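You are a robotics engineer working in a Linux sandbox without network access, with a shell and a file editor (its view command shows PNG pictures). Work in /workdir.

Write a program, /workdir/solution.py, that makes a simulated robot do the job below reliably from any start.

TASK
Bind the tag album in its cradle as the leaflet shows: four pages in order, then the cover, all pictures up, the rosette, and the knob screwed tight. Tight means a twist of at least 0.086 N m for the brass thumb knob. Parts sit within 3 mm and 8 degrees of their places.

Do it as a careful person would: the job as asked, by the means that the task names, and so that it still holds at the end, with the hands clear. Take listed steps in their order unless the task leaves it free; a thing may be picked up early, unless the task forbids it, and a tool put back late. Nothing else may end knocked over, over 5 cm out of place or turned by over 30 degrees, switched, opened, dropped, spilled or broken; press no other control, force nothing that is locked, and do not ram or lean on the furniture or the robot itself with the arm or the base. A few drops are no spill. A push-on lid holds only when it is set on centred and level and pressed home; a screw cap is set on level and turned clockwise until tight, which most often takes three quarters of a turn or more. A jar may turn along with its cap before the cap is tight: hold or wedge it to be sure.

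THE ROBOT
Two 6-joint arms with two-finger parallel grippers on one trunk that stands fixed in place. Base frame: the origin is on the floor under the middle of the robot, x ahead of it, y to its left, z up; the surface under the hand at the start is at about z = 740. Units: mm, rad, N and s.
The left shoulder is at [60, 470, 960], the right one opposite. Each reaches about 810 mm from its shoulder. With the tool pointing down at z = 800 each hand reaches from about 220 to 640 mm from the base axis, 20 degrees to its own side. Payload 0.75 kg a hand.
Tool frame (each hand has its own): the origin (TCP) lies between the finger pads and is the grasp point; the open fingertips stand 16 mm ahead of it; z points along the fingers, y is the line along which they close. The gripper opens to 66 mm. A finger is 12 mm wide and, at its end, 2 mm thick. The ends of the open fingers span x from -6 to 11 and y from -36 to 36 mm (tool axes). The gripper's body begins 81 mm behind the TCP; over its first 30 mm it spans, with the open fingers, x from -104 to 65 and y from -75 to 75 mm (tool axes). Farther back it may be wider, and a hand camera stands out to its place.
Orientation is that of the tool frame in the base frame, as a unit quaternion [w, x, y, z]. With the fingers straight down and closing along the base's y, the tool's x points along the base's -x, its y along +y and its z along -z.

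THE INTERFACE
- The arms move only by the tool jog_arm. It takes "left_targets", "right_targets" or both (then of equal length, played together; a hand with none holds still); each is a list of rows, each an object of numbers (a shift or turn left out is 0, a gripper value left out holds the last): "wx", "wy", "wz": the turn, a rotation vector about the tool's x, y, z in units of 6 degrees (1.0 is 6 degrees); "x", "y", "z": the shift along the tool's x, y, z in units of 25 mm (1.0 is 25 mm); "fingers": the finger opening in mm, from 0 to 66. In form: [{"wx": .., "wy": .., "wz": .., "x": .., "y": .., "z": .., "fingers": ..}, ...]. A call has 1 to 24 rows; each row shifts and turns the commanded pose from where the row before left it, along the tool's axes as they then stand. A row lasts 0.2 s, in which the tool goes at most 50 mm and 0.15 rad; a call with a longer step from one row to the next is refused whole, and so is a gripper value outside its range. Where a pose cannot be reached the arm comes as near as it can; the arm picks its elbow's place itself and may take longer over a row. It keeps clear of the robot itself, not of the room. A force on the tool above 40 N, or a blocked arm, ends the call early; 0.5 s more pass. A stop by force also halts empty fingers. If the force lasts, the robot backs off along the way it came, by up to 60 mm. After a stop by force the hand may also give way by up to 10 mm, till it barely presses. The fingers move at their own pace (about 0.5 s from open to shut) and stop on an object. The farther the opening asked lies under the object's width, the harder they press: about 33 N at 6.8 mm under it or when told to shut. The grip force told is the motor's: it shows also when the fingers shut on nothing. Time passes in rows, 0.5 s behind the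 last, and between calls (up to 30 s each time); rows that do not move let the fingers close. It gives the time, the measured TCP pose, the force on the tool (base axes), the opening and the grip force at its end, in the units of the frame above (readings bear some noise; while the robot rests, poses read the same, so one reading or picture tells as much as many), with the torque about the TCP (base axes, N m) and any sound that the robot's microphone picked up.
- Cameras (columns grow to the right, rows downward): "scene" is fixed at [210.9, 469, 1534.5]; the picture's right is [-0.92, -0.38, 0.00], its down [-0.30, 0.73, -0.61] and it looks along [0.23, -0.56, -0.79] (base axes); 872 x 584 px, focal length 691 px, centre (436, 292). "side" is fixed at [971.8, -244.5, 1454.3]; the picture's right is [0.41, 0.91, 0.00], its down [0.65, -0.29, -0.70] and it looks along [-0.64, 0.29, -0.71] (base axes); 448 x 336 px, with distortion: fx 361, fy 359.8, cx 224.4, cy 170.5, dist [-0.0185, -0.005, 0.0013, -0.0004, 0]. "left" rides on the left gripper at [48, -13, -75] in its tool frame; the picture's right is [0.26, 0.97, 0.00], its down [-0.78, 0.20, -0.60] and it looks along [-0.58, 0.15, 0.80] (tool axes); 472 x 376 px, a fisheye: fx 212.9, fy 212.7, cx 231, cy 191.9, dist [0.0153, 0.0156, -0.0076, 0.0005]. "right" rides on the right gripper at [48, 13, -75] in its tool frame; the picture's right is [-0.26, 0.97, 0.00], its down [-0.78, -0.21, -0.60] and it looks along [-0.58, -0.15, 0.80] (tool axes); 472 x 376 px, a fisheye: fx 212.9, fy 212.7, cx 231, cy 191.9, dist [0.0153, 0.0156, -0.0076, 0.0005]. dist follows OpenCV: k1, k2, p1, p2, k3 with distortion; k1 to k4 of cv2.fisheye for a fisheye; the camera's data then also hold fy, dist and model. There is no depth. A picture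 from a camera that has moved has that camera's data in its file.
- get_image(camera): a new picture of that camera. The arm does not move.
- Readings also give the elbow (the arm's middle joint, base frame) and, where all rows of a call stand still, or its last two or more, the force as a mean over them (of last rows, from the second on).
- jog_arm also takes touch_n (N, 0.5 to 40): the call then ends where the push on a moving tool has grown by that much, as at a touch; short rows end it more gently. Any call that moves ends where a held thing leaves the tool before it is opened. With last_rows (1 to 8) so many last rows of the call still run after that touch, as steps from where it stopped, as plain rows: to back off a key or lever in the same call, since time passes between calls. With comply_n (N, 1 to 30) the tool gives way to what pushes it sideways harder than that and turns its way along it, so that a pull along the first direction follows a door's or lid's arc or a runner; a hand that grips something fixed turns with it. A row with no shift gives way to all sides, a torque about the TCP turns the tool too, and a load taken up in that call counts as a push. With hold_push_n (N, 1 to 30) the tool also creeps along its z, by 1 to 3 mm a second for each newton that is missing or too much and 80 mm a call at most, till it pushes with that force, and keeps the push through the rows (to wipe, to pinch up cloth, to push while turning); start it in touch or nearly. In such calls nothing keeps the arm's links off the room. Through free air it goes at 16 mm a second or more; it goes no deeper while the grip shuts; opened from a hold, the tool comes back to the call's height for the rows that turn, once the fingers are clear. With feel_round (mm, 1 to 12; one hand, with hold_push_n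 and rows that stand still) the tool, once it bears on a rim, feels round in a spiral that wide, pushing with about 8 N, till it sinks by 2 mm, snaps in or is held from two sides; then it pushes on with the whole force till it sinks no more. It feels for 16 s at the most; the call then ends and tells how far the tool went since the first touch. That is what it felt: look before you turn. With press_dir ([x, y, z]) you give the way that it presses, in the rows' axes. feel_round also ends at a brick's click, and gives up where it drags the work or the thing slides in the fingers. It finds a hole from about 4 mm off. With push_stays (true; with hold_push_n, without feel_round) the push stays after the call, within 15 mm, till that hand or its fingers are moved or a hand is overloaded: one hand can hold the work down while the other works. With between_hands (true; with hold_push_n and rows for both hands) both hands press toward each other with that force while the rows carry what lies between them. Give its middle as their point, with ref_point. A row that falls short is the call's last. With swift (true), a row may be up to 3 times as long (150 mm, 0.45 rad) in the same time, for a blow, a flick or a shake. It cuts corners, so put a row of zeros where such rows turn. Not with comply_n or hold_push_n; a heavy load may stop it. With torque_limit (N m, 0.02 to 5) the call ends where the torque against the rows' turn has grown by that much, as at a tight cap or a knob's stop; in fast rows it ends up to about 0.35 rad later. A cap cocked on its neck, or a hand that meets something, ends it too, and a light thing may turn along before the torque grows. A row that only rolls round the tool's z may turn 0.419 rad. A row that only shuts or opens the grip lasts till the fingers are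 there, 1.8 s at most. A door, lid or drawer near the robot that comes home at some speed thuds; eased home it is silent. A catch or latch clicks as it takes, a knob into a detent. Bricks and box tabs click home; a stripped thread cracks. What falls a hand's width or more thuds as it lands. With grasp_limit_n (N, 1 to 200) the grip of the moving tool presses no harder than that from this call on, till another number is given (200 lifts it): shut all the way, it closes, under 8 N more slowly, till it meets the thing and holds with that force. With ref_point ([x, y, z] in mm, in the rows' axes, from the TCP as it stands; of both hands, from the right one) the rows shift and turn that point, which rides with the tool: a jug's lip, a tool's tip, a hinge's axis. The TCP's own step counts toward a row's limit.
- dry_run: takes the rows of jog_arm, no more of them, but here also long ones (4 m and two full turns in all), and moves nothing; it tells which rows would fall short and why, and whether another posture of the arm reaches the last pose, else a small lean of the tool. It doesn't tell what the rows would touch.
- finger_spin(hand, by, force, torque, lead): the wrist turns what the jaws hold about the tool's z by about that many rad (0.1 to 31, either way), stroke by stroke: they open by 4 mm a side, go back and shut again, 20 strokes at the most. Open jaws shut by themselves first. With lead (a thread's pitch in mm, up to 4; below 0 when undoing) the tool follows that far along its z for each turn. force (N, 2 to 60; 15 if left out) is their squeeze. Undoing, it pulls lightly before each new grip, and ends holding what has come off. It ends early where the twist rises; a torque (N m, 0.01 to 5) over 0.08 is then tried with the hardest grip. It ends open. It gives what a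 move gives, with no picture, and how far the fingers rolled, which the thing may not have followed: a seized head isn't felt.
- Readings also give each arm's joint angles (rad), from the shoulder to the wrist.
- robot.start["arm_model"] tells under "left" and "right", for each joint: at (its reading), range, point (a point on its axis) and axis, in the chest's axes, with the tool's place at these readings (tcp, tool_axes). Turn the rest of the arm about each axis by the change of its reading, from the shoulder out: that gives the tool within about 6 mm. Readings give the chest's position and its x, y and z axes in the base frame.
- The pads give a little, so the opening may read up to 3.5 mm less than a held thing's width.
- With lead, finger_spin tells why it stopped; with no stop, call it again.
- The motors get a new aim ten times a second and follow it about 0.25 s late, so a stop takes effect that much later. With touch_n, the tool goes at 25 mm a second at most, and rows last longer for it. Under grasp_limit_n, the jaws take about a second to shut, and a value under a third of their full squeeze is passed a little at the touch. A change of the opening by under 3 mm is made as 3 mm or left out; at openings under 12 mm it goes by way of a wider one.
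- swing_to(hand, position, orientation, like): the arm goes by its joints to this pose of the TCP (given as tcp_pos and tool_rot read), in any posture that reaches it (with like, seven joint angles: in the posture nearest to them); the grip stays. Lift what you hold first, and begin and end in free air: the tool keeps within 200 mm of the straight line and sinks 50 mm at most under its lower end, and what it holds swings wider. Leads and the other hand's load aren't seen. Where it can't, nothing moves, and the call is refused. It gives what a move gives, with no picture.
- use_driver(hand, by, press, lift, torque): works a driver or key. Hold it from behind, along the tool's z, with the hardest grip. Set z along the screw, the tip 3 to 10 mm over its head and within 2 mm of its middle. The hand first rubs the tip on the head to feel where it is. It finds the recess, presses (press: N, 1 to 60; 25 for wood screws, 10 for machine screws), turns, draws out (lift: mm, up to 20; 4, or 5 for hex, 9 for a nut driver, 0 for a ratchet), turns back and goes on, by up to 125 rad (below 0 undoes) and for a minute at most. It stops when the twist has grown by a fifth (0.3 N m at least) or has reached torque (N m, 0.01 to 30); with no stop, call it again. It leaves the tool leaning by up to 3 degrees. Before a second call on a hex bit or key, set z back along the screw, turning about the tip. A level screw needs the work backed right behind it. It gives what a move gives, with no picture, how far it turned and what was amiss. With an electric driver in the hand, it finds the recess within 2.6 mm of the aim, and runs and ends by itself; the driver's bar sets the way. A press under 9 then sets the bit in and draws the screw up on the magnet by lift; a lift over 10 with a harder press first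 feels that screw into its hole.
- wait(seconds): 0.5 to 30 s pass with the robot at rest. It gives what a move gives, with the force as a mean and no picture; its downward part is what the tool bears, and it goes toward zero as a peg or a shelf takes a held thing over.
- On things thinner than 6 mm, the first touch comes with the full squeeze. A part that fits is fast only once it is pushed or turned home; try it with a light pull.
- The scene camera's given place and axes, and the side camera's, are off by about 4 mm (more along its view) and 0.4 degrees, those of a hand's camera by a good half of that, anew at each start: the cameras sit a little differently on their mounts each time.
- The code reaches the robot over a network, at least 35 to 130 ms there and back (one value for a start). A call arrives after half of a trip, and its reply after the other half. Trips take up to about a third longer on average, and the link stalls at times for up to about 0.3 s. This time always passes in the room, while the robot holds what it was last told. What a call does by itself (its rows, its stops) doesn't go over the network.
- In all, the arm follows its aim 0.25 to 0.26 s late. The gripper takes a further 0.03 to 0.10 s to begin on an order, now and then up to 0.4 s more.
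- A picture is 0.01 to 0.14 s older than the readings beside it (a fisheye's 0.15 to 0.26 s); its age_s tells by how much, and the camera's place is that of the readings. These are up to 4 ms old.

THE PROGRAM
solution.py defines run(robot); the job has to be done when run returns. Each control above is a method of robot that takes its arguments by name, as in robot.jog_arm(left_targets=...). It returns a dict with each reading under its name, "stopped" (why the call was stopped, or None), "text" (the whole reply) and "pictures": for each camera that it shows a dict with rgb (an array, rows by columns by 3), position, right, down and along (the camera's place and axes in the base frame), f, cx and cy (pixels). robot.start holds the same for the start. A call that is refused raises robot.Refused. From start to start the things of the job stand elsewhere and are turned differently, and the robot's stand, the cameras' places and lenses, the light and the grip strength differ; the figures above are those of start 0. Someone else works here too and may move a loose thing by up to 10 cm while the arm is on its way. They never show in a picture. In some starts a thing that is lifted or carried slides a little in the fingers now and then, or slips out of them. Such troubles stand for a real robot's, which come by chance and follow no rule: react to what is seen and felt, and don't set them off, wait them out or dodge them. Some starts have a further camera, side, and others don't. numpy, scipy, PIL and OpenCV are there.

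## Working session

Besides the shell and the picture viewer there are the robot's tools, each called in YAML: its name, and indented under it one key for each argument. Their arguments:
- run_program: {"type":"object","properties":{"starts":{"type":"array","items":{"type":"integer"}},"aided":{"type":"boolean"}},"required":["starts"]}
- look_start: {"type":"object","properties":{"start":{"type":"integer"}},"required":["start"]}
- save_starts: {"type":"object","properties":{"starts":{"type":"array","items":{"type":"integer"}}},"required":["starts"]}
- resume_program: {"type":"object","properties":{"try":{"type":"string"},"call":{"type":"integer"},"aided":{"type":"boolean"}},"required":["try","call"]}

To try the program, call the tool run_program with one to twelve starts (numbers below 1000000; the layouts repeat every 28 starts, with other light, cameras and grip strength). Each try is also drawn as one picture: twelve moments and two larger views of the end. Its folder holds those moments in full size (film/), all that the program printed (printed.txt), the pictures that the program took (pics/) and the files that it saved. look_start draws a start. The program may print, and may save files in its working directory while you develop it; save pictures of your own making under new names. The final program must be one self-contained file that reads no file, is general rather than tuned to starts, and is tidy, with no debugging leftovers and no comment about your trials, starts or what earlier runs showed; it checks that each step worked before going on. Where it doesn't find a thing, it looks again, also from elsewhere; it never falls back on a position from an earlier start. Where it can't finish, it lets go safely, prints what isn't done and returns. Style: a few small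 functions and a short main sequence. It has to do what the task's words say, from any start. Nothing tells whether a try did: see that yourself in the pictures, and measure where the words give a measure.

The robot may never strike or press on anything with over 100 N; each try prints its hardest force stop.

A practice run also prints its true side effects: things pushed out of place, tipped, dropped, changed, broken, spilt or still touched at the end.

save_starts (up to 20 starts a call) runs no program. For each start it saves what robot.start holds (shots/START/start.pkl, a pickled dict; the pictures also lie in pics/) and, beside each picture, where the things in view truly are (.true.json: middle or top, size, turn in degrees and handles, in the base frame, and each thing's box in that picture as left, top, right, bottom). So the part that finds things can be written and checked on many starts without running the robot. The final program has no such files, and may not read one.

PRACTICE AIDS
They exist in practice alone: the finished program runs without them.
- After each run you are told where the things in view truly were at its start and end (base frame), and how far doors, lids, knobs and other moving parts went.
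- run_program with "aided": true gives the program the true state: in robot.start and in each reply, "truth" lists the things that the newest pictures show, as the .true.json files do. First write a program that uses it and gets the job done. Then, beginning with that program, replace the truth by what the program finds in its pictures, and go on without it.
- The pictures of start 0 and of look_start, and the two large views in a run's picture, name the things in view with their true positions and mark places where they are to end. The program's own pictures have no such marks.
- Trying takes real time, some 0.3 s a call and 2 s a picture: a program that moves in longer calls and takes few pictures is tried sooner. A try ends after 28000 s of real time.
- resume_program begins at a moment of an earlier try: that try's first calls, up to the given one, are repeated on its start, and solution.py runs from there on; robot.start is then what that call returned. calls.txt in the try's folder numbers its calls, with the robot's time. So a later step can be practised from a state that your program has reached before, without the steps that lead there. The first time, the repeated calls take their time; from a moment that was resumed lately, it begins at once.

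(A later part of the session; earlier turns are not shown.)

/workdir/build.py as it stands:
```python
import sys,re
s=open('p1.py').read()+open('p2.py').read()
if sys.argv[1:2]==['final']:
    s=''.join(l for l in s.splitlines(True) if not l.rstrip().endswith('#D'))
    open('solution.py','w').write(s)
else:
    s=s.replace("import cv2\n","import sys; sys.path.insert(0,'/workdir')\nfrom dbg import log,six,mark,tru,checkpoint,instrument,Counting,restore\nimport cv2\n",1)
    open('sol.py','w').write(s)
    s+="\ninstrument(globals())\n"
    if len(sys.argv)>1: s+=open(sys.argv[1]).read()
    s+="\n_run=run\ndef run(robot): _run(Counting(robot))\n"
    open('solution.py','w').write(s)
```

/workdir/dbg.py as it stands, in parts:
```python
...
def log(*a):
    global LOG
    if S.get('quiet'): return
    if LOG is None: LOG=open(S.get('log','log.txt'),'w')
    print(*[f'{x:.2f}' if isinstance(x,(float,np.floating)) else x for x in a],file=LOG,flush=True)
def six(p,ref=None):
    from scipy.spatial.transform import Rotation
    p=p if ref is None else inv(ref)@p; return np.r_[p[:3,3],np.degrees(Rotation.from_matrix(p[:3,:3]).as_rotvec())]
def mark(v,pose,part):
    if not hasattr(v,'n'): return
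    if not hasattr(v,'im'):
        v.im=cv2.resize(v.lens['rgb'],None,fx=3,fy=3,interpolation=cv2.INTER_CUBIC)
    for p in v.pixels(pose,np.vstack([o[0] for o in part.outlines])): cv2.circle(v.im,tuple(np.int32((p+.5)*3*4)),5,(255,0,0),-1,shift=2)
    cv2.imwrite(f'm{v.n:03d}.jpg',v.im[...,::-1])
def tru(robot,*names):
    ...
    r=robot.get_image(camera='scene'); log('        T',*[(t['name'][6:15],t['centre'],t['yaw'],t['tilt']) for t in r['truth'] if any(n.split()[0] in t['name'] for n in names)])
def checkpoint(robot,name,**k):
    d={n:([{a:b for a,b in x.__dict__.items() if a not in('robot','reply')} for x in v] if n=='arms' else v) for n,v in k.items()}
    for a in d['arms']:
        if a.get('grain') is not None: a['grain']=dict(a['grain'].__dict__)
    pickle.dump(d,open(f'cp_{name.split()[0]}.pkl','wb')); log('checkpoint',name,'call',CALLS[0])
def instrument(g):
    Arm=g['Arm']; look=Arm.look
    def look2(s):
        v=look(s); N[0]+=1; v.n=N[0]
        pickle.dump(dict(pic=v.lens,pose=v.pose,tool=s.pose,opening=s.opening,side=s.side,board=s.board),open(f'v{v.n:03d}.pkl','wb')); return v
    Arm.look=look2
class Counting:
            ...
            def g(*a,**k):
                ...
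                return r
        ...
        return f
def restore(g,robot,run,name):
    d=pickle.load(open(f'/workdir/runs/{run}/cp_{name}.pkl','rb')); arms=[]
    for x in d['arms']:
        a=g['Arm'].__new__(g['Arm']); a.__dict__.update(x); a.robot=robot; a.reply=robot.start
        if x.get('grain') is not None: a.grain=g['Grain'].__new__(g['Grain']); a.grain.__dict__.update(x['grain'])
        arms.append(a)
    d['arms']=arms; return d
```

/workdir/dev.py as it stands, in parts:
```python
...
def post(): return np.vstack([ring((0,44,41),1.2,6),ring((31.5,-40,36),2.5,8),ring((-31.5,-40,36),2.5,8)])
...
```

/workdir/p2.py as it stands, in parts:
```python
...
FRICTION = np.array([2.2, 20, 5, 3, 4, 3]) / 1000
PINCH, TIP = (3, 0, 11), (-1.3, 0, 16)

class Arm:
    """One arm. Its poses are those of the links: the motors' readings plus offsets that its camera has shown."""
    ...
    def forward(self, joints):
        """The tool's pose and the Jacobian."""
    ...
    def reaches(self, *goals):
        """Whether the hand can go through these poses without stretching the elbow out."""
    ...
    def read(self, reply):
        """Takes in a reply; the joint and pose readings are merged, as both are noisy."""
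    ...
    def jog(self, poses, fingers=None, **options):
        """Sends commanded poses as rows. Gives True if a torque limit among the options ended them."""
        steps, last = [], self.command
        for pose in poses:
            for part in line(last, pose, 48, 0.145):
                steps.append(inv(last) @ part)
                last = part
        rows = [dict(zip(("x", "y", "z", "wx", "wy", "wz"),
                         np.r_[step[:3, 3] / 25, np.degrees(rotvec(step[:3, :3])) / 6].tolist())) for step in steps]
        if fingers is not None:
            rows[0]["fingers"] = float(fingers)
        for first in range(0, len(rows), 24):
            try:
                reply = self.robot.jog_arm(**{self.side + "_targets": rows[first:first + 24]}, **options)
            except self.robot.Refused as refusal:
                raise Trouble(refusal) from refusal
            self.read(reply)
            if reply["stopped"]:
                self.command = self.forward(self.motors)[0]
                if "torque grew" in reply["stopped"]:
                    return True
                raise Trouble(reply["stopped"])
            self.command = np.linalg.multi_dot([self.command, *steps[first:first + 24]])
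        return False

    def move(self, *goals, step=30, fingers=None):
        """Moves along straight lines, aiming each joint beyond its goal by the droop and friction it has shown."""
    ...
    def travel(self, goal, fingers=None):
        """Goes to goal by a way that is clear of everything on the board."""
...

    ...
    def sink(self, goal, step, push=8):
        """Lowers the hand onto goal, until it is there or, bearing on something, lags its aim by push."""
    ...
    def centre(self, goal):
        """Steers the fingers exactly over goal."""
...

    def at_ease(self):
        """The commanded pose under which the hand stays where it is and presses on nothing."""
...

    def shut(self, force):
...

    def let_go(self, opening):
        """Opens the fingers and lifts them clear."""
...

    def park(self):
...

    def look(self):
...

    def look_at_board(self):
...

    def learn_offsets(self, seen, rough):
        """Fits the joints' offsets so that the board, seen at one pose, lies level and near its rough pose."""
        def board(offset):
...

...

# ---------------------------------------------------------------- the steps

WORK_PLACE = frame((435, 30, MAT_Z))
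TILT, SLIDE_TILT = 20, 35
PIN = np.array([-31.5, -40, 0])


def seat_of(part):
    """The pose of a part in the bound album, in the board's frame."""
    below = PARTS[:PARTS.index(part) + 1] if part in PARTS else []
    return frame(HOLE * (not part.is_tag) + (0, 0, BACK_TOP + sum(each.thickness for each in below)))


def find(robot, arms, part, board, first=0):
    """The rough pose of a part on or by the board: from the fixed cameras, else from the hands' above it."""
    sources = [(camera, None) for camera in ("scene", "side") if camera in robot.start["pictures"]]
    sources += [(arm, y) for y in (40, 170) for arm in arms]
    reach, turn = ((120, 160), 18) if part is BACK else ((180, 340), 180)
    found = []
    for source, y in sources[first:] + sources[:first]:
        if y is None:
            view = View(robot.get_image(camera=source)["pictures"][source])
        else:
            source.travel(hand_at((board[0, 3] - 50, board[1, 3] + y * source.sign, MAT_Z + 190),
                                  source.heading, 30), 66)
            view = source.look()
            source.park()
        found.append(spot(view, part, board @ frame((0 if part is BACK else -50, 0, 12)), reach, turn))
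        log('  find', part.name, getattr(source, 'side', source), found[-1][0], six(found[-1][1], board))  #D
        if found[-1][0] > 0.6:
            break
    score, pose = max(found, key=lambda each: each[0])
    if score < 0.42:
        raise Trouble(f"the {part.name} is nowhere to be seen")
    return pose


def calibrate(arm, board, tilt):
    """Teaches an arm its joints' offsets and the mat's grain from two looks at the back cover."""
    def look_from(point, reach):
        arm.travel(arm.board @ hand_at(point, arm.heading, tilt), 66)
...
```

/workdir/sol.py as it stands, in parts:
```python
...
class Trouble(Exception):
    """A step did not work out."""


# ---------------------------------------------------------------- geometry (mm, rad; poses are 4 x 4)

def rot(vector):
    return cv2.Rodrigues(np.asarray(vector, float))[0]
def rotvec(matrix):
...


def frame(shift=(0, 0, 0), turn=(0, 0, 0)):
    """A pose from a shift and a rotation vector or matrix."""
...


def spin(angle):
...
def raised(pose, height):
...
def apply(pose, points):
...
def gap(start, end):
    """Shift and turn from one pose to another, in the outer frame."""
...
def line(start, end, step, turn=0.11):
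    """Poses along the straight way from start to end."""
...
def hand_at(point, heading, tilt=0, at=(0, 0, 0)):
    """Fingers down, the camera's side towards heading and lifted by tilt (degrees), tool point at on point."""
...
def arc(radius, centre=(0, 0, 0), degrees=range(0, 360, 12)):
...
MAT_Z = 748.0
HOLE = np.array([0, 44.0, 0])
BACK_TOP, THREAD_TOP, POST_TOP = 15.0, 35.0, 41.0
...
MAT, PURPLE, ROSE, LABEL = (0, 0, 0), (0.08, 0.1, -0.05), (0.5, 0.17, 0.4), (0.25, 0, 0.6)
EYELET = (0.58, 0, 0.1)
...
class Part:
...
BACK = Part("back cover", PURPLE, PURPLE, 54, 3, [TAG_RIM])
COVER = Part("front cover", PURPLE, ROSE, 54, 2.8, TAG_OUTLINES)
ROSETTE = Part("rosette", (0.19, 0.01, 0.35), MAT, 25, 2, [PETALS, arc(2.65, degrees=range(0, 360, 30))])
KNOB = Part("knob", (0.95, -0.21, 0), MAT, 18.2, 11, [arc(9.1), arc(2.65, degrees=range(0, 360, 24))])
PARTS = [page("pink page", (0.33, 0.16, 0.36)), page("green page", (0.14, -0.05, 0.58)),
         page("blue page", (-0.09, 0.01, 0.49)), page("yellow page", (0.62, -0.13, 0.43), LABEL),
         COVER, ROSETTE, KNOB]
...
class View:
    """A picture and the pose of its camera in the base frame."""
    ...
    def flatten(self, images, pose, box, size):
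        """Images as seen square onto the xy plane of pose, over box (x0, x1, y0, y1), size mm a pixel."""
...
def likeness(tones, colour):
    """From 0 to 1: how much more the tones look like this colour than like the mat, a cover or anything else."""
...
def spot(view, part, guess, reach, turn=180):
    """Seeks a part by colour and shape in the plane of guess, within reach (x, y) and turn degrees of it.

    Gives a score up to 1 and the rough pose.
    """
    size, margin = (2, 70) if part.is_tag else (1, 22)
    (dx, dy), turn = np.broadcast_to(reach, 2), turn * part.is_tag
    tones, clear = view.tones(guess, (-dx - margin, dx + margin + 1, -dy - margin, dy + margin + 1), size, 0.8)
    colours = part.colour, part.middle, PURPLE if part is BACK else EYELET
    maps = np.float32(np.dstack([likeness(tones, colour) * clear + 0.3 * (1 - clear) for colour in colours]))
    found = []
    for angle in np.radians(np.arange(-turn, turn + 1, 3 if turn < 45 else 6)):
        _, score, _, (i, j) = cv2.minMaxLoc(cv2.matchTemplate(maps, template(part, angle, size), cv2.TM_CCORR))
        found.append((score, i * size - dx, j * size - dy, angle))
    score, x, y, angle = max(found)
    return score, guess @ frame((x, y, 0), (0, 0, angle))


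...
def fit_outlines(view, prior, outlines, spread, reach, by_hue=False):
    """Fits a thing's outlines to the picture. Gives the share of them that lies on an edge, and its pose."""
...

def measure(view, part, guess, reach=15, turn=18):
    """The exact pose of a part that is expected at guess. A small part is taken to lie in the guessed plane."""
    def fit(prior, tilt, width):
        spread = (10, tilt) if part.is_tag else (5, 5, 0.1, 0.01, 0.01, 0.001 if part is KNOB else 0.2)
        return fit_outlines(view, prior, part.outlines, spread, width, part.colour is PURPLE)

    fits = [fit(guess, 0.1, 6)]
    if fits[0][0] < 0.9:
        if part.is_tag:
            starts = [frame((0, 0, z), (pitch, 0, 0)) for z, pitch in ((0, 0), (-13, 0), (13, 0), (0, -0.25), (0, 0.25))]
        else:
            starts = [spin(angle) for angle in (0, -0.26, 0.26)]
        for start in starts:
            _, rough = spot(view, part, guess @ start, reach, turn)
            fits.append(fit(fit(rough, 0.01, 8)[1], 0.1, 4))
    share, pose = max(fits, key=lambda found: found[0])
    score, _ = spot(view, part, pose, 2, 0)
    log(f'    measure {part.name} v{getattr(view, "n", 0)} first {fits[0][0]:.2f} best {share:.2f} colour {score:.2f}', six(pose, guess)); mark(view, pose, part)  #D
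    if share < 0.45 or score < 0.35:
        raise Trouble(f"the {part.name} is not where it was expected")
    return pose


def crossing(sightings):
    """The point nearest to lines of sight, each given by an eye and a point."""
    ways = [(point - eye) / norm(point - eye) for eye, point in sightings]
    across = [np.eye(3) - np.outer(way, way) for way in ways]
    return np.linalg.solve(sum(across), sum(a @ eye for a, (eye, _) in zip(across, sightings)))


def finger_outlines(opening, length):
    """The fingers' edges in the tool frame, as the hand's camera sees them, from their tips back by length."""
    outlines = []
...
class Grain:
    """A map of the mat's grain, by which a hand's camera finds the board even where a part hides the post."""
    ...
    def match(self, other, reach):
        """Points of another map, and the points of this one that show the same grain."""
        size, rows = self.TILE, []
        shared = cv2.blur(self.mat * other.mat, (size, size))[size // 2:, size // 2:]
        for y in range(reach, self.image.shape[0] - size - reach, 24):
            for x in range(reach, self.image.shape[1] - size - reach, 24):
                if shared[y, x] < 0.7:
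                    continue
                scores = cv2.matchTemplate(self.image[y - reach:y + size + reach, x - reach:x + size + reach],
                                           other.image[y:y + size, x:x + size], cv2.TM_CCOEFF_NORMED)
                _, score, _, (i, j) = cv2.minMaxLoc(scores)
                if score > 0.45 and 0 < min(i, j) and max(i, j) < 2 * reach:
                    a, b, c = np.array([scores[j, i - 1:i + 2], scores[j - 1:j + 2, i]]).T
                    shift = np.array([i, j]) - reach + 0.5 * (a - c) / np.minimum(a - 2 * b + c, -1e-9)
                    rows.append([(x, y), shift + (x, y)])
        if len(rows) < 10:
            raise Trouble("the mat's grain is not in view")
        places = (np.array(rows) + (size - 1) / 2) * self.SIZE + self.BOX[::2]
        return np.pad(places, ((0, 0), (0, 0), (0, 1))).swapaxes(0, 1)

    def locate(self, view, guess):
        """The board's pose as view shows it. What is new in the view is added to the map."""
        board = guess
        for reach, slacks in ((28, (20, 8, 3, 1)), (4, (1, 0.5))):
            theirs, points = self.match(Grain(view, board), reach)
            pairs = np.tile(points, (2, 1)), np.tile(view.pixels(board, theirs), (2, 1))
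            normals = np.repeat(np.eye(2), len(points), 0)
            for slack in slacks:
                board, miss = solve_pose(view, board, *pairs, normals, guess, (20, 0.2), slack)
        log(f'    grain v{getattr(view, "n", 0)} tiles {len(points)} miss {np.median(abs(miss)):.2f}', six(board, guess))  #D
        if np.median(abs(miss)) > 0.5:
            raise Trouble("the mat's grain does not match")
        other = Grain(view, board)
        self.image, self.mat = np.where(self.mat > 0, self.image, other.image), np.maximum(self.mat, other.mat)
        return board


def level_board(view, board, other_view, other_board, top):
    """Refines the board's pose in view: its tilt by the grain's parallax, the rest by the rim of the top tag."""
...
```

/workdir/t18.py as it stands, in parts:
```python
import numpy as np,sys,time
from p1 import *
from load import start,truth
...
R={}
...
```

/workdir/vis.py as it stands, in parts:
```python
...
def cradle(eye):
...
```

```bash
cd /workdir; cp p1.py p1_old.py; cp p2.py p2_old.py; python3 - <<'E'
s=open('p1.py').read()
def rep(a,b,cnt=1):
    global s
    assert s.count(a)>=1,a
    s=s.replace(a,b,cnt)
def between(a,b,new):
    global s
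    i=s.index(a); j=s.index(b,i); s=s[:i]+new+s[j:]
rep('''    """A step did not work out."""
''','''    """A step did not work out."""


class Lost(Trouble):
    """The board is not where it was."""
''')
rep('raise Trouble("the mat\'s grain is not in view")','raise Lost("the mat\'s grain is not in view")')
rep('raise Trouble("the mat\'s grain does not match")','raise Lost("the mat\'s grain does not match")')
rep('KNOB = Part("knob", (0.95, -0.21, 0)','KNOB = Part("knob", (0.85, -0.21, 0.2)')
between("    size, margin = (2, 70)","    found = []\n",'''    size, margin = (2, 70) if part.is_tag else (1, 22)
    (dx, dy), turn = np.broadcast_to(reach, 2), turn * part.is_tag
    box = -dx - margin, dx + margin + 1, -dy - margin, dy + margin + 1
    tones, clear = view.tones(guess, box, size, 0.8)
    glare, = view.flatten([np.float32(view.smooth.max(2) > 247)], guess, box, size)
    doubt = np.maximum(0.3 * (1 - clear), 0.45 * glare)
    colours = part.colour, part.middle, PURPLE if part is BACK else EYELET
    maps = np.float32(np.dstack([np.maximum(likeness(tones, colour) * clear, doubt) for colour in colours]))
''')
between("def measure(","def crossing(",'''def measure(view, part, guess, reach=15, turn=18):
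    """The exact pose of a part that is expected at guess. A small part is taken to lie in the guessed plane."""
    def fit(prior, tilt, width):
        spread = (10, tilt) if part.is_tag else (5, 5, 0.1, 0.01, 0.01, 0.001 if part is KNOB else 0.2)
        return fit_outlines(view, prior, part.outlines, spread, width, part.colour is PURPLE)

    fits = [fit(guess, 0.1, 6)]
    if fits[0][0] < 0.9:
        starts = [frame()]
        if part.is_tag:
            starts += [frame((0, 0, 13 * k)) for k in (-1, 1)] + [frame(turn=(0.25 * k, 0, 0)) for k in (-1, 1)]
            starts += [frame(turn=(0, 0.3 * k, 0)) for k in (-1, 1)]
        elif part is ROSETTE:
            starts += [spin(-0.26), spin(0.26)]
        roughs = [spot(view, part, guess @ start, reach, turn)[1] for start in starts]
        roughs += [roughs[0] @ frame((0, y, 0)) for y in (-24, -12, 12, 24) if part.is_tag]
        fits += [fit(fit(rough, 0.01, 8)[1], 0.1, 4) for rough in roughs]
    share, pose = max(fits, key=lambda found: found[0])
    log(f'    measure {part.name} v{getattr(view, "n", 0)} first {fits[0][0]:.2f} best {share:.2f}', six(pose, guess)); mark(view, pose, part)  #D
    if share < 0.5:
        raise Trouble(f"the {part.name} is not where it was expected")
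    return pose


def recognise(view, part, pose):
    """Whether what lies at pose has this part's colours, and not rather another's."""
    scores = {other: spot(view, other, pose, 2, 0)[0] for other in [BACK, *PARTS] if other.is_tag == part.is_tag}
    log('    recognise', part.name, np.array(list(scores.values())) * 10)  #D
    return scores[part] > max(0.3, max(scores.values()) - 0.02)


''')
open('p1.py','w').write(s)

s=open('p2.py').read()
rep('''                self.command = self.forward(self.motors)[0]
                if "torque grew"''','''                self.command = self.forward(self.motors)[0]
                if "left the tool" in reply["stopped"]:
                    self.source = None
                if "torque grew"''')
i=s.index("# ---------------------------------------------------------------- the steps")
s=s[:i]+'''# ---------------------------------------------------------------- the steps

WORK_PLACE = frame((435, 30, MAT_Z))
TILT, FAR_TILT = 20, 35


class Bench:
    """The robot's arms and how far the job has got: the album's top tag, and how the board has been slid."""

    def __init__(self, robot):
        self.robot, self.arms = robot, (Arm(robot, "left"), Arm(robot, "right"))
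        self.board, self.top = frame((490, -40, MAT_Z)), BACK
        self.slider, self.slid = None, np.zeros(3)
        self.threader = None

    def make_room(self, arm=None):
        for other in self.arms:
            if other is not arm:
                other.park()


def seat_of(part):
    """The pose of a part in the bound album, in the board's frame."""
    below = PARTS[:PARTS.index(part) + 1] if part in PARTS else []
    return frame(HOLE * (not part.is_tag) + (0, 0, BACK_TOP + sum(each.thickness for each in below)))


def find(bench, part, guess, reach, turn, first):
    """The rough pose of a part near guess: from the fixed cameras, else from the hands' above the board."""
    sources = [(camera, None) for camera in ("scene", "side") if camera in bench.robot.start["pictures"]]
    sources += [(arm, y) for y in (40, 170) for arm in bench.arms]
    found = []
    for source, y in sources[first:] + sources[:first]:
        bench.make_room(source)
        if y is None:
            view = View(bench.robot.get_image(camera=source)["pictures"][source])
        else:
            above = min(bench.board[0, 3], 470) - 50, bench.board[1, 3] / 2 + y * source.sign, MAT_Z + 190
            source.travel(hand_at(above, source.heading, 30), 66)
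            view = source.look()
        found.append(spot(view, part, guess, reach, turn))
        log('  find', part.name, getattr(source, 'side', source), found[-1][0], six(found[-1][1], bench.board))  #D
        if found[-1][0] > 0.6:
            break
    score, pose = max(found, key=lambda each: each[0])
    if score < 0.4:
        raise Trouble(f"the {part.name} is nowhere to be seen")
    return pose


def calibrate(bench, arm, tilt):
    """Teaches an arm its joints' offsets and the mat's grain from two looks at the album's top tag."""
    def look_from(point, reach):
        arm.travel(arm.board @ seat @ hand_at(point, arm.heading, tilt), 66)
        view = arm.look()
        _, rough = spot(view, bench.top, arm.board @ seat, reach, 15)
        return view, measure(view, bench.top, rough) @ inv(seat)

    bench.make_room(arm)
    arm.board, arm.grain, seat = bench.board, None, seat_of(bench.top)
    far_view, far_board = look_from((0, 22 * arm.sign, 90), 55)
    arm.learn_offsets(far_board, bench.board)
    view, seen = look_from((0, 0, 50), 20)
    seen = level_board(view, seen, far_view, far_board, seat[2, 3])
    log('  levelled', six(seen, arm.board))  #D
    arm.learn_offsets(seen, bench.board)
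    arm.grain = Grain(view, seen)
    log(arm.side, 'offsets', arm.offset * 1000, 'board', six(arm.board, bench.board))  #D


def slide_board(bench, shift):
    """Slides the board over the table by the near pin of its cradle."""
    def hold(height=0):
        pin = PIN + (0, 0, max(22, seat_of(bench.top)[2, 3] + 0.5) + height)
        return hand_at(apply(arm.board, pin), arm.heading, FAR_TILT, TIP)

    arm = bench.slider
    bench.make_room(arm)
    arm.travel(hold(45), 26)
    arm.look_at_board()
    arm.move(hold(20), step=12)
    arm.look_at_board()
    arm.sink(hold(), 4)
    arm.shut(200)
    goal = frame(shift) @ hold()
    for _ in range(14):
        if not 3 < arm.opening < 11:
            raise Trouble("the fingers do not hold the cradle's pin")
        before, pin = arm.pose, hold()
        arm.move(raised(line(pin, goal, 35)[0], -2), step=5)
        arm.board = frame(gap(before, arm.pose)[:3] * (1, 1, 0)) @ arm.board
        arm.look_at_board()
        bench.slid += gap(pin, hold())[:3] * (1, 1, 0)
        log('  slid', bench.slid, 'hand', gap(hold(), arm.pose)[:3], arm.reply[arm.side + '_force'], arm.opening)  #D
        if norm(gap(hold(), goal)[:2]) < 4:
            return arm.let_go(26)
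    raise Trouble("the board does not slide")


def prepare(bench, attempt):
    """Finds the board, draws it to where both arms reach the post with ease, and calibrates them on it."""
    def find_board(guess):
        below = frame((0, 0, -seat_of(bench.top)[2, 3]))
        bench.board = find(bench, bench.top, guess @ inv(below), (120, 160), 18, attempt) @ below

    find_board(bench.board)
    if norm(gap(bench.board, WORK_PLACE)[:2]) > (40 if bench.slider else 25):
        bench.slider = bench.slider or bench.arms[int(bench.board[1, 3] < 10)]
        calibrate(bench, bench.slider, FAR_TILT)
        slide_board(bench, gap(bench.slider.board, WORK_PLACE)[:3])
        find_board(WORK_PLACE)
    for arm in bench.arms:
        calibrate(bench, arm, TILT)


def sight(arm, part, guess, reach):
    """A look at a small part: the view and, like guess in the board's frame, the part's pose and the eye."""
    view = arm.look_at_board()
    pose = measure(view, part, spot(view, part, arm.board @ guess, reach)[1])
    if not recognise(view, part, pose):
        raise Trouble(f"that is not the {part.name}")
    return view, inv(arm.board) @ pose, view.eye(arm.board)


def examine(arm, part, rough, reach=40):
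    """Looks at a part from close above, a small part from two sides. Gives its pose and the last view."""
    def look_from(shift):
        goals = [hand_at(rough[:3, 3] + shift, arm.heading, tilt) for tilt in (TILT, FAR_TILT)]
        arm.travel(goals[0] if arm.reaches(goals[0]) else goals[1], 66)

    if part.is_tag:
        look_from((0, 0, 70))
        view = arm.look()
        pose = measure(view, part, spot(view, part, frame(rough[:3, 3]), reach)[1])
        if not recognise(view, part, pose):
            raise Trouble(f"that is not the {part.name}")
        return pose, view
    look_from((20, 0, 75))
    _, far, far_eye = sight(arm, part, frame(apply(inv(arm.board), rough[:3, 3])), reach)
    rough = arm.board @ far
    look_from((-15, 0, 50))
    view, near, eye = sight(arm, part, far, 12)
    point = crossing([(far_eye, far[:3, 3]), (eye, near[:3, 3])])
    log('    crossing', point)  #D
    return arm.board @ frame(point, rotvec(near[:3, :3]) * (0, 0, 1)), view


def grasps(arm, part, pose, view):
    """Poses of the hand on a part, in the part's frame; first those with bare mat under both fingers."""
    def cost(option):
        tilt, turn = option
        fingers = [pose @ spin(np.radians(turn)) @ frame((side * (part.width / 2 + 11), 0, 0)) for side in (-1, 1)]
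        bare = [likeness(view.tones(finger, (-6, 7, -8, 9), 1, 1)[0] * (1, 1, 0.3), MAT).mean() for finger in fingers]
        return max(2 - sum(bare), 0.3) + abs(turn) / 900 + (tilt != TILT) * 0.15

    turns = [0] if part.is_tag else [0, 45, -45, 90, -90] if part is ROSETTE else [0, 30, -30, 60, -60, 90, -90]
    options = sorted(((tilt, turn) for tilt in (TILT, 5) for turn in turns), key=cost)
    log('    crowding', [(o, round(cost(o), 2)) for o in options[:5]])  #D
    return [hand_at((0, 0, -min(part.thickness / 2, 2.5)), arm.heading + turn, tilt, PINCH) for tilt, turn in options]


def pick(arm, part, pose, grasp):
    """Takes a part and lifts it. Gives its pose in the hand."""
    arm.travel(raised(pose @ grasp, 35), min(66, part.width + 16))
    arm.move(raised(pose @ grasp, 16), step=10)
    if part.is_tag:
        pose = measure(arm.look(), part, pose)
    else:
        on_board, view = inv(arm.board) @ pose, arm.look_at_board()
        pose = measure(view, part, arm.board @ on_board, 8)
    floor = min(0, apply(inv(arm.board), pose[:3, 3])[2] - part.thickness)
    depth = floor - apply(inv(arm.board) @ pose @ grasp, TIP)[2]
    goal = raised(pose @ grasp, max(0, depth - 2.5))
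    arm.sink(goal, 3.5)
    arm.shut(18)
    log('    grip', arm.opening, arm.reply[arm.side + '_grip_force'], gap(goal, arm.pose)[:3], 'depth', depth)  #D
    if abs(arm.opening - part.width) > 4:
        raise Trouble(f"the fingers missed the {part.name}")
    held, arm.source = inv(arm.pose) @ pose, arm.pose
    arm.move(raised(arm.pose, 45), step=15)
    return inv(arm.pose) @ measure(arm.look(), part, arm.pose @ held)


def thread(arm, part, held):
    """Lowers a held part over the post and lets it go a little above its seat."""
    def goal(height):
        mouth = frame(HOLE + (x, y, height), (-0.035 * part.is_tag, 0, 0))
        return arm.board @ mouth @ frame(-part.mouth) @ inv(held)

    def check():
        nonlocal held
        pose = measure(arm.look_at_board(), part, arm.pose @ held, 8)
        held = inv(arm.pose) @ pose
        log('    mouth', apply(inv(arm.board) @ pose, part.mouth) - HOLE, six(pose, arm.board)[3:])  #D
        return apply(inv(arm.board) @ pose, part.mouth) - HOLE

    for x, y in (0, 0), (0, 0), (0, 1), (1, 0), (0, -1), (-1, 0):
        arm.travel(goal(POST_TOP + 26))
        check()
        arm.move(goal(POST_TOP + 16), step=6)
        arm.sink(goal(POST_TOP + 4.5), 2.5)
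        check()
        arm.centre(goal(POST_TOP))
        arm.sink(goal(THREAD_TOP), 2, 7)
        mouth = check()
        if mouth[2] < POST_TOP - 3 and norm(mouth[:2]) < 2.5:
            break
        log('    MISSED')  #D
    else:
        raise Trouble(f"the {part.name} does not go over the post")
    if part.is_tag:
        x, y = (mouth[:2] + (x, y)) / 2
        arm.sink(goal(max(seat_of(part)[2, 3] + 2.5, 24)), 2, 5)
    arm.let_go(part.width + 10)


def press_home(arm, tag, near=HOLE):
    """Sees that a tag lies flat on the stack and that in the cradle; an end that does not is pressed and rubbed in."""
    seat, ends = seat_of(tag), np.array([near, (0, -30, 0)])
    for presses in range(5):
        arm.travel(arm.board @ seat @ hand_at((0, 0, 50), arm.heading, TILT, PINCH), 66)
        view = arm.look_at_board()
        pose = measure(view, tag, arm.board @ seat, 6, 6)
        head, tail = offs = apply(inv(arm.board @ seat) @ pose, ends) - ends
        log('  seated', six(pose, arm.board @ seat), 'hole', head, 'tail', tail); tru(arm.robot, tag.name, 'back')  #D
        if norm(head[:2]) > 7 or head[2] + seat[2, 3] > POST_TOP + 1 or not recognise(view, tag, pose):
            raise Trouble(f"the {tag.name} is not on the post")
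        if norm(head[:2]) < 1.8 and max(head[2], tail[2]) < 1.6:
            return
        end = int(tail[2] > head[2] + 1)
        shift = offs[end] * (1, 1, 0)
        tips = arm.board @ seat @ hand_at(ends[end] + shift + (0, 1, -4), arm.heading, TILT, TIP)
        arm.move(raised(tips, POST_TOP + 14 - seat[2, 3]), step=12, fingers=15)
        arm.sink(tips, 3, 6)
        arm.jog([frame(point - shift) @ arm.command for point in [*arc(3.5, degrees=range(0, 540, 45))[0], 0]])
        log('    wiggled', gap(tips, arm.pose)[:3], arm.reply[arm.side + '_force'])  #D
        arm.let_go(15)
    raise Trouble(f"the {tag.name} does not lie flat")


def height_on_post(arm, part):
    """Checks that a small part sits on the post. Gives how far above its seat it is."""
    pose, _ = examine(arm, part, arm.board @ raised(seat_of(part), 2), 6)
    off = inv(arm.board @ seat_of(part)) @ pose
    log('  on post', six(off)); tru(arm.robot, part.name)  #D
    if norm(off[:2, 3]) > 2.5 or off[2, 3] > 8.5:
        raise Trouble(f"the {part.name} is not on the post")
    return off[2, 3]


def confirm(bench, arm, part):
    if part.is_tag:
        press_home(arm, part)
        bench.top = part
    else:
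        height_on_post(arm, part)
    bench.threader = None


def add(bench, attempt, part):
    """Finds a part, takes it with an arm that reaches both it and the post, and puts it on the post."""
    if bench.threader:
        arm, bench.threader = bench.threader, None
        bench.make_room(arm)
        return confirm(bench, arm, part)
    rough = find(bench, part, bench.board @ frame((-40, 0, 12)), (230, 380), 180, attempt)
    places = rough[:2, 3], (bench.board @ seat_of(part))[:2, 3]
    for arm in sorted(bench.arms, key=lambda arm: max(norm(place - arm.points[0, :2]) for place in places)):
        bench.make_room(arm)
        pose, view = examine(arm, part, rough)
        for grasp in grasps(arm, part, pose, view):
            take, give = pose @ grasp, arm.board @ seat_of(part) @ grasp
            if arm.reaches(raised(take, 45), take, raised(give, 45), give):
                held = pick(arm, part, pose, grasp)
                bench.threader = arm
                thread(arm, part, held)
                return confirm(bench, arm, part)
    raise Trouble(f"no hand reaches the {part.name}")


def stroke(arm, speed, torque):
    """Grips the knob afresh and turns it by speed (rad a row) under a light push. Tells if the torque was met."""
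    def grip(height=0):
        return arm.board @ hand_at(HOLE + (0, 0, 33.5 + height), 240, 0, (1.5, 0, 16))

    off = gap(grip(), arm.pose)
    if norm(off[:2]) > 4 or abs(off[2]) > 2.5:
        arm.travel(grip(28), 28)
        arm.look_at_board()
        arm.move(grip(15), step=8)
        arm.sink(grip(), 3)
        arm.jog([arm.at_ease()])
        log('  arrived', gap(grip(), arm.pose)[:3])  #D
    if norm(gap(grip(), arm.pose)[:2]) > 1.2:
        arm.centre(grip())
    start = arm.command
    arm.shut(200)
    if abs(arm.opening - KNOB.width) > 3:
        raise Trouble("the fingers missed the knob")
    gripped = gap(grip(), arm.pose)[:3]  #D
    arm.jog([raised(start, -7)])
    met = arm.jog([raised(start, -7) @ spin(speed * row) for row in range(1, 24)], torque_limit=torque)
    turned = start @ spin(rotvec((inv(start) @ arm.command)[:3, :3])[2])
    log('  stroke', speed, torque, met, 'turn', rotvec((inv(start) @ arm.command)[:3, :3])[2], gripped, apply(inv(arm.board) @ arm.pose, (0, 0, 16)) - HOLE, arm.opening, arm.reply['left_grip_force']); tru(arm.robot, 'knob', 'rosette', 'back')  #D
    arm.jog([turned] * 4, 28)
    arm.jog(line(turned, start, 48, 0.14))
    return met


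def tighten(bench, attempt):
    """Turns the knob down until it bears, then on in slow strokes until it withstands a firm twist."""
    arm, tight = bench.arms[0], 0
    bench.make_room(arm)
    if not any(stroke(arm, 0.13, 0.04) for _ in range(22)):
        raise Trouble("the knob turns without bearing")
    for _ in range(8):
        stroke(arm, 0.008, 0.16)
        tight += stroke(arm, 0.008, 0.105)
        if tight == 2:
            break
    else:
        raise Trouble("the knob does not withstand the twist")
    arm.let_go(28)
    if height_on_post(arm, KNOB) > 3:
        raise Trouble("the knob is not down")
    press_home(arm, COVER, (0, 14, 0))


def return_board(bench, attempt):
    if norm(bench.slid) > 10:
        slide_board(bench, -bench.slid)


def put_back(arm):
    """Sets down what the hand holds where it came from, or else lets go and lifts the hand clear."""
    if arm.source is not None and arm.opening > 10:
        arm.travel(raised(arm.source, 20))
        arm.sink(arm.source, 4)
    if arm.pose[2, 3] < MAT_Z + 65 or arm.source is not None:
        arm.let_go(min(66, arm.opening + 12))


def persist(bench, step, *arguments):
    """Does a step, and again after trouble, with the hands emptied and clear. Tells whether it worked."""
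    for attempt in range(8):
        try:
            if attempt:
                for arm in bench.arms:
                    put_back(arm)
            if any(arm.grain is None for arm in bench.arms):
                prepare(bench, attempt % 4)
            step(bench, attempt % 4, *arguments)
            return True
        except Trouble as trouble:
            print("Trouble:", trouble)
            log('TROUBLE', trouble)  #D
            if isinstance(trouble, Lost) and attempt:
                bench.arms[0].grain = None
    return False


def run(robot):
    bench = Bench(robot)
    steps = [(f"put on the {part.name}", add, part) for part in PARTS] + [("screw the knob tight", tighten)]
    while steps and persist(bench, *steps[0][1:]):
        steps.pop(0)
        log('=====', steps[0][0].split(' the ')[1] if steps else 'return', max(a.reply['time_s'] for a in bench.arms)); checkpoint(robot, 'return' if not steps else 'screw' if len(steps) == 1 else steps[0][2].name, bench)  #D
    if not persist(bench, return_board):
        steps.append(("slide the board back",))
    persist(bench, lambda *_: bench.make_room())
    for name, *_ in steps:
        print("Not done:", name)
'''
rep("PINCH, TIP = (3, 0, 11), (-1.3, 0, 16)","PINCH, TIP = (3, 0, 11), (-1.3, 0, 16)")
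open('p2.py','w').write(s)
s=open('p1.py').read()
rep("HOLE = np.array([0, 44.0, 0])","HOLE, PIN = np.array([(0, 44, 0), (-31.5, -40, 0)])")
open('p1.py','w').write(s)

s=open('dbg.py').read()
between("def checkpoint(","def instrument",'''def checkpoint(robot,name,bench):
    arms=[{a:b for a,b in x.__dict__.items() if a not in('robot','reply')} for x in bench.arms]
    for a in arms:
        if a.get('grain') is not None: a['grain']=dict(a['grain'].__dict__)
    d=dict(arms=arms,board=bench.board,top=bench.top.name,slider=bench.slider and bench.slider.side,slid=bench.slid)
    pickle.dump(d,open(f'cp_{name.split()[0]}.pkl','wb')); log('checkpoint',name,'call',CALLS[0])
''')
s=s[:s.index("def restore(")]+'''def restore(g,robot,run,name):
    d=pickle.load(open(f'/workdir/runs/{run}/cp_{name}.pkl','rb')); arms=[]
    for x in d['arms']:
        a=g['Arm'].__new__(g['Arm']); a.__dict__.update(x); a.robot=robot; a.reply=robot.start
        if x.get('grain') is not None: a.grain=g['Grain'].__new__(g['Grain']); a.grain.__dict__.update(x['grain'])
        arms.append(a)
    b=g['Bench'].__new__(g['Bench']); b.robot=robot; b.arms=tuple(arms); b.board=d['board']; b.slid=d['slid']; b.threader=None
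    b.top=[p for p in [g['BACK']]+g['PARTS'] if p.name==d['top']][0]; b.slider=d['slider'] and arms[d['slider']=='right']
    return b
'''
open('dbg.py','w').write(s)
E
python3 build.py; sed -i 's/^from p1 import \*/from sol import */' t18.py; cat > t23.py <<'E'
import re,glob,pickle,dbg
dbg.S['quiet']=1
from sol import *
np.set_printoptions(precision=2,suppress=True,linewidth=200)
N={p.name:p for p in PARTS}; R={}
for f in sorted(glob.glob('runs/0[12][90]_start*/log.txt')):
    L=open(f).read().split('\n')
    for a,b in zip(L,L[1:]):
        m=re.match(r'    measure (.*) v(\d+) ',b)
        if m and a.startswith('  find') and m[1] in N:
            d=pickle.load(open(f.replace('log.txt',f'v{int(m[2]):03d}.pkl'),'rb')); v=View(d['pic'],d['pose'],[apply(d['tool'],p) for p,_ in finger_outlines(d['opening'],80)]); p=N[m[1]]
            sc,r=spot(v,p,frame(d['tool'][:3,3]*(1,1,0)+(0,0,MAT_Z+12)),40)
            try: P=measure(v,p,r)
            except Trouble: print('fail',f,m[2],m[1]); continue
            s={o:spot(v,o,P,2,0)[0] for o in [BACK,*PARTS] if o.is_tag==p.is_tag}; me=s.pop(p)
            R.setdefault(p.name,[]).append((me,me-max(s.values()),norm(gap(r,P)[:2])))
for n,r in R.items(): r=np.array(r); print(n,len(r),'score',np.sort(r[:,0])[[0,1,len(r)//2]],'margin',np.sort(r[:,1])[[0,1,len(r)//2]],'rough err',r[:,2].max())
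E
python3 t23.py; python3 t18.py
```

```text
pink page 3 score [0.84 0.86 0.86] margin [0.63 0.64 0.64] rough err 1.1807832010117159
green page 7 score [0.65 0.65 0.69] margin [0.27 0.31 0.35] rough err 11.04704685150207
blue page 2 score [0.68 0.69 0.69] margin [0.38 0.61 0.61] rough err 1.1940260615023035
yellow page 4 score [0.46 0.62 0.75] margin [-0.03  0.39  0.41] rough err 9.585595252599695
front cover 6 score [0.45 0.46 0.46] margin [0.03 0.06 0.08] rough err 11.898914992805434
73.87538242340088
back cover   39 good [0.73 0.76 0.77 0.8  0.85] err [ 6.08 21.38] ang 3.0000000000000004 bad ['0.46@1/0'] [[168.0, -9.0]]
pink page    35 good [0.63 0.72 0.76 0.79 0.87] err [ 6.4 17.8] ang 3.0000000000000004 bad ['0.44@0/0', '0.42@6/0', '0.42@15/0', '0.47@16/1', '0.42@19/0'] [[31.0, 24.0], [54.0, 12.0], [392.0, 0.0], [386.0, 0.0], [385.0, 0.0]]
green page   35 good [0.57 0.6  0.63 0.67 0.74] err [ 6.32 18.97] ang 3.0000000000000004 bad ['0.66@0/1', '0.68@1/1', '0.69@2/1', '0.46@5/1', '0.35@8/1'] [[4.0, -180.0], [4.0, -180.0], [2.0, 180.0], [386.0, 3.0], [293.0, -3.0]]
blue page    38 good [0.52 0.63 0.68 0.72 0.8 ] err [ 6.32 19.7 ] ang 3.0000000000000004 bad ['0.47@16/1', '0.74@18/0'] [[14.0, -12.0], [29.0, 0.0]]
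yellow page  38 good [0.47 0.6  0.63 0.68 0.77] err [ 6.16 18.11] ang 3.0000000000000004 bad ['0.61@0/1', '0.42@5/1'] [[6.0, 180.0], [150.0, 9.0]]
front cover  37 good [0.43 0.58 0.64 0.69 0.79] err [ 6.32 18.44] ang 3.0000000000000004 bad ['0.34@1/0', '0.46@5/1', '0.47@14/0'] [[397.0, 0.0], [184.0, 0.0], [188.0, 0.0]]
rosette      37 good [0.72 0.75 0.79 0.82 0.91] err [ 6.08 16.16] ang 0.0 bad ['0.57@16/1', '0.63@17/1', '0.80@18/0'] [[165.0, 0.0], [159.0, 0.0], [22.0, 0.0]]
knob         39 good [0.45 0.58 0.62 0.69 0.86] err [ 6.   17.12] ang 0.0 bad ['0.54@11/0'] [[270.0, 0.0]]
```

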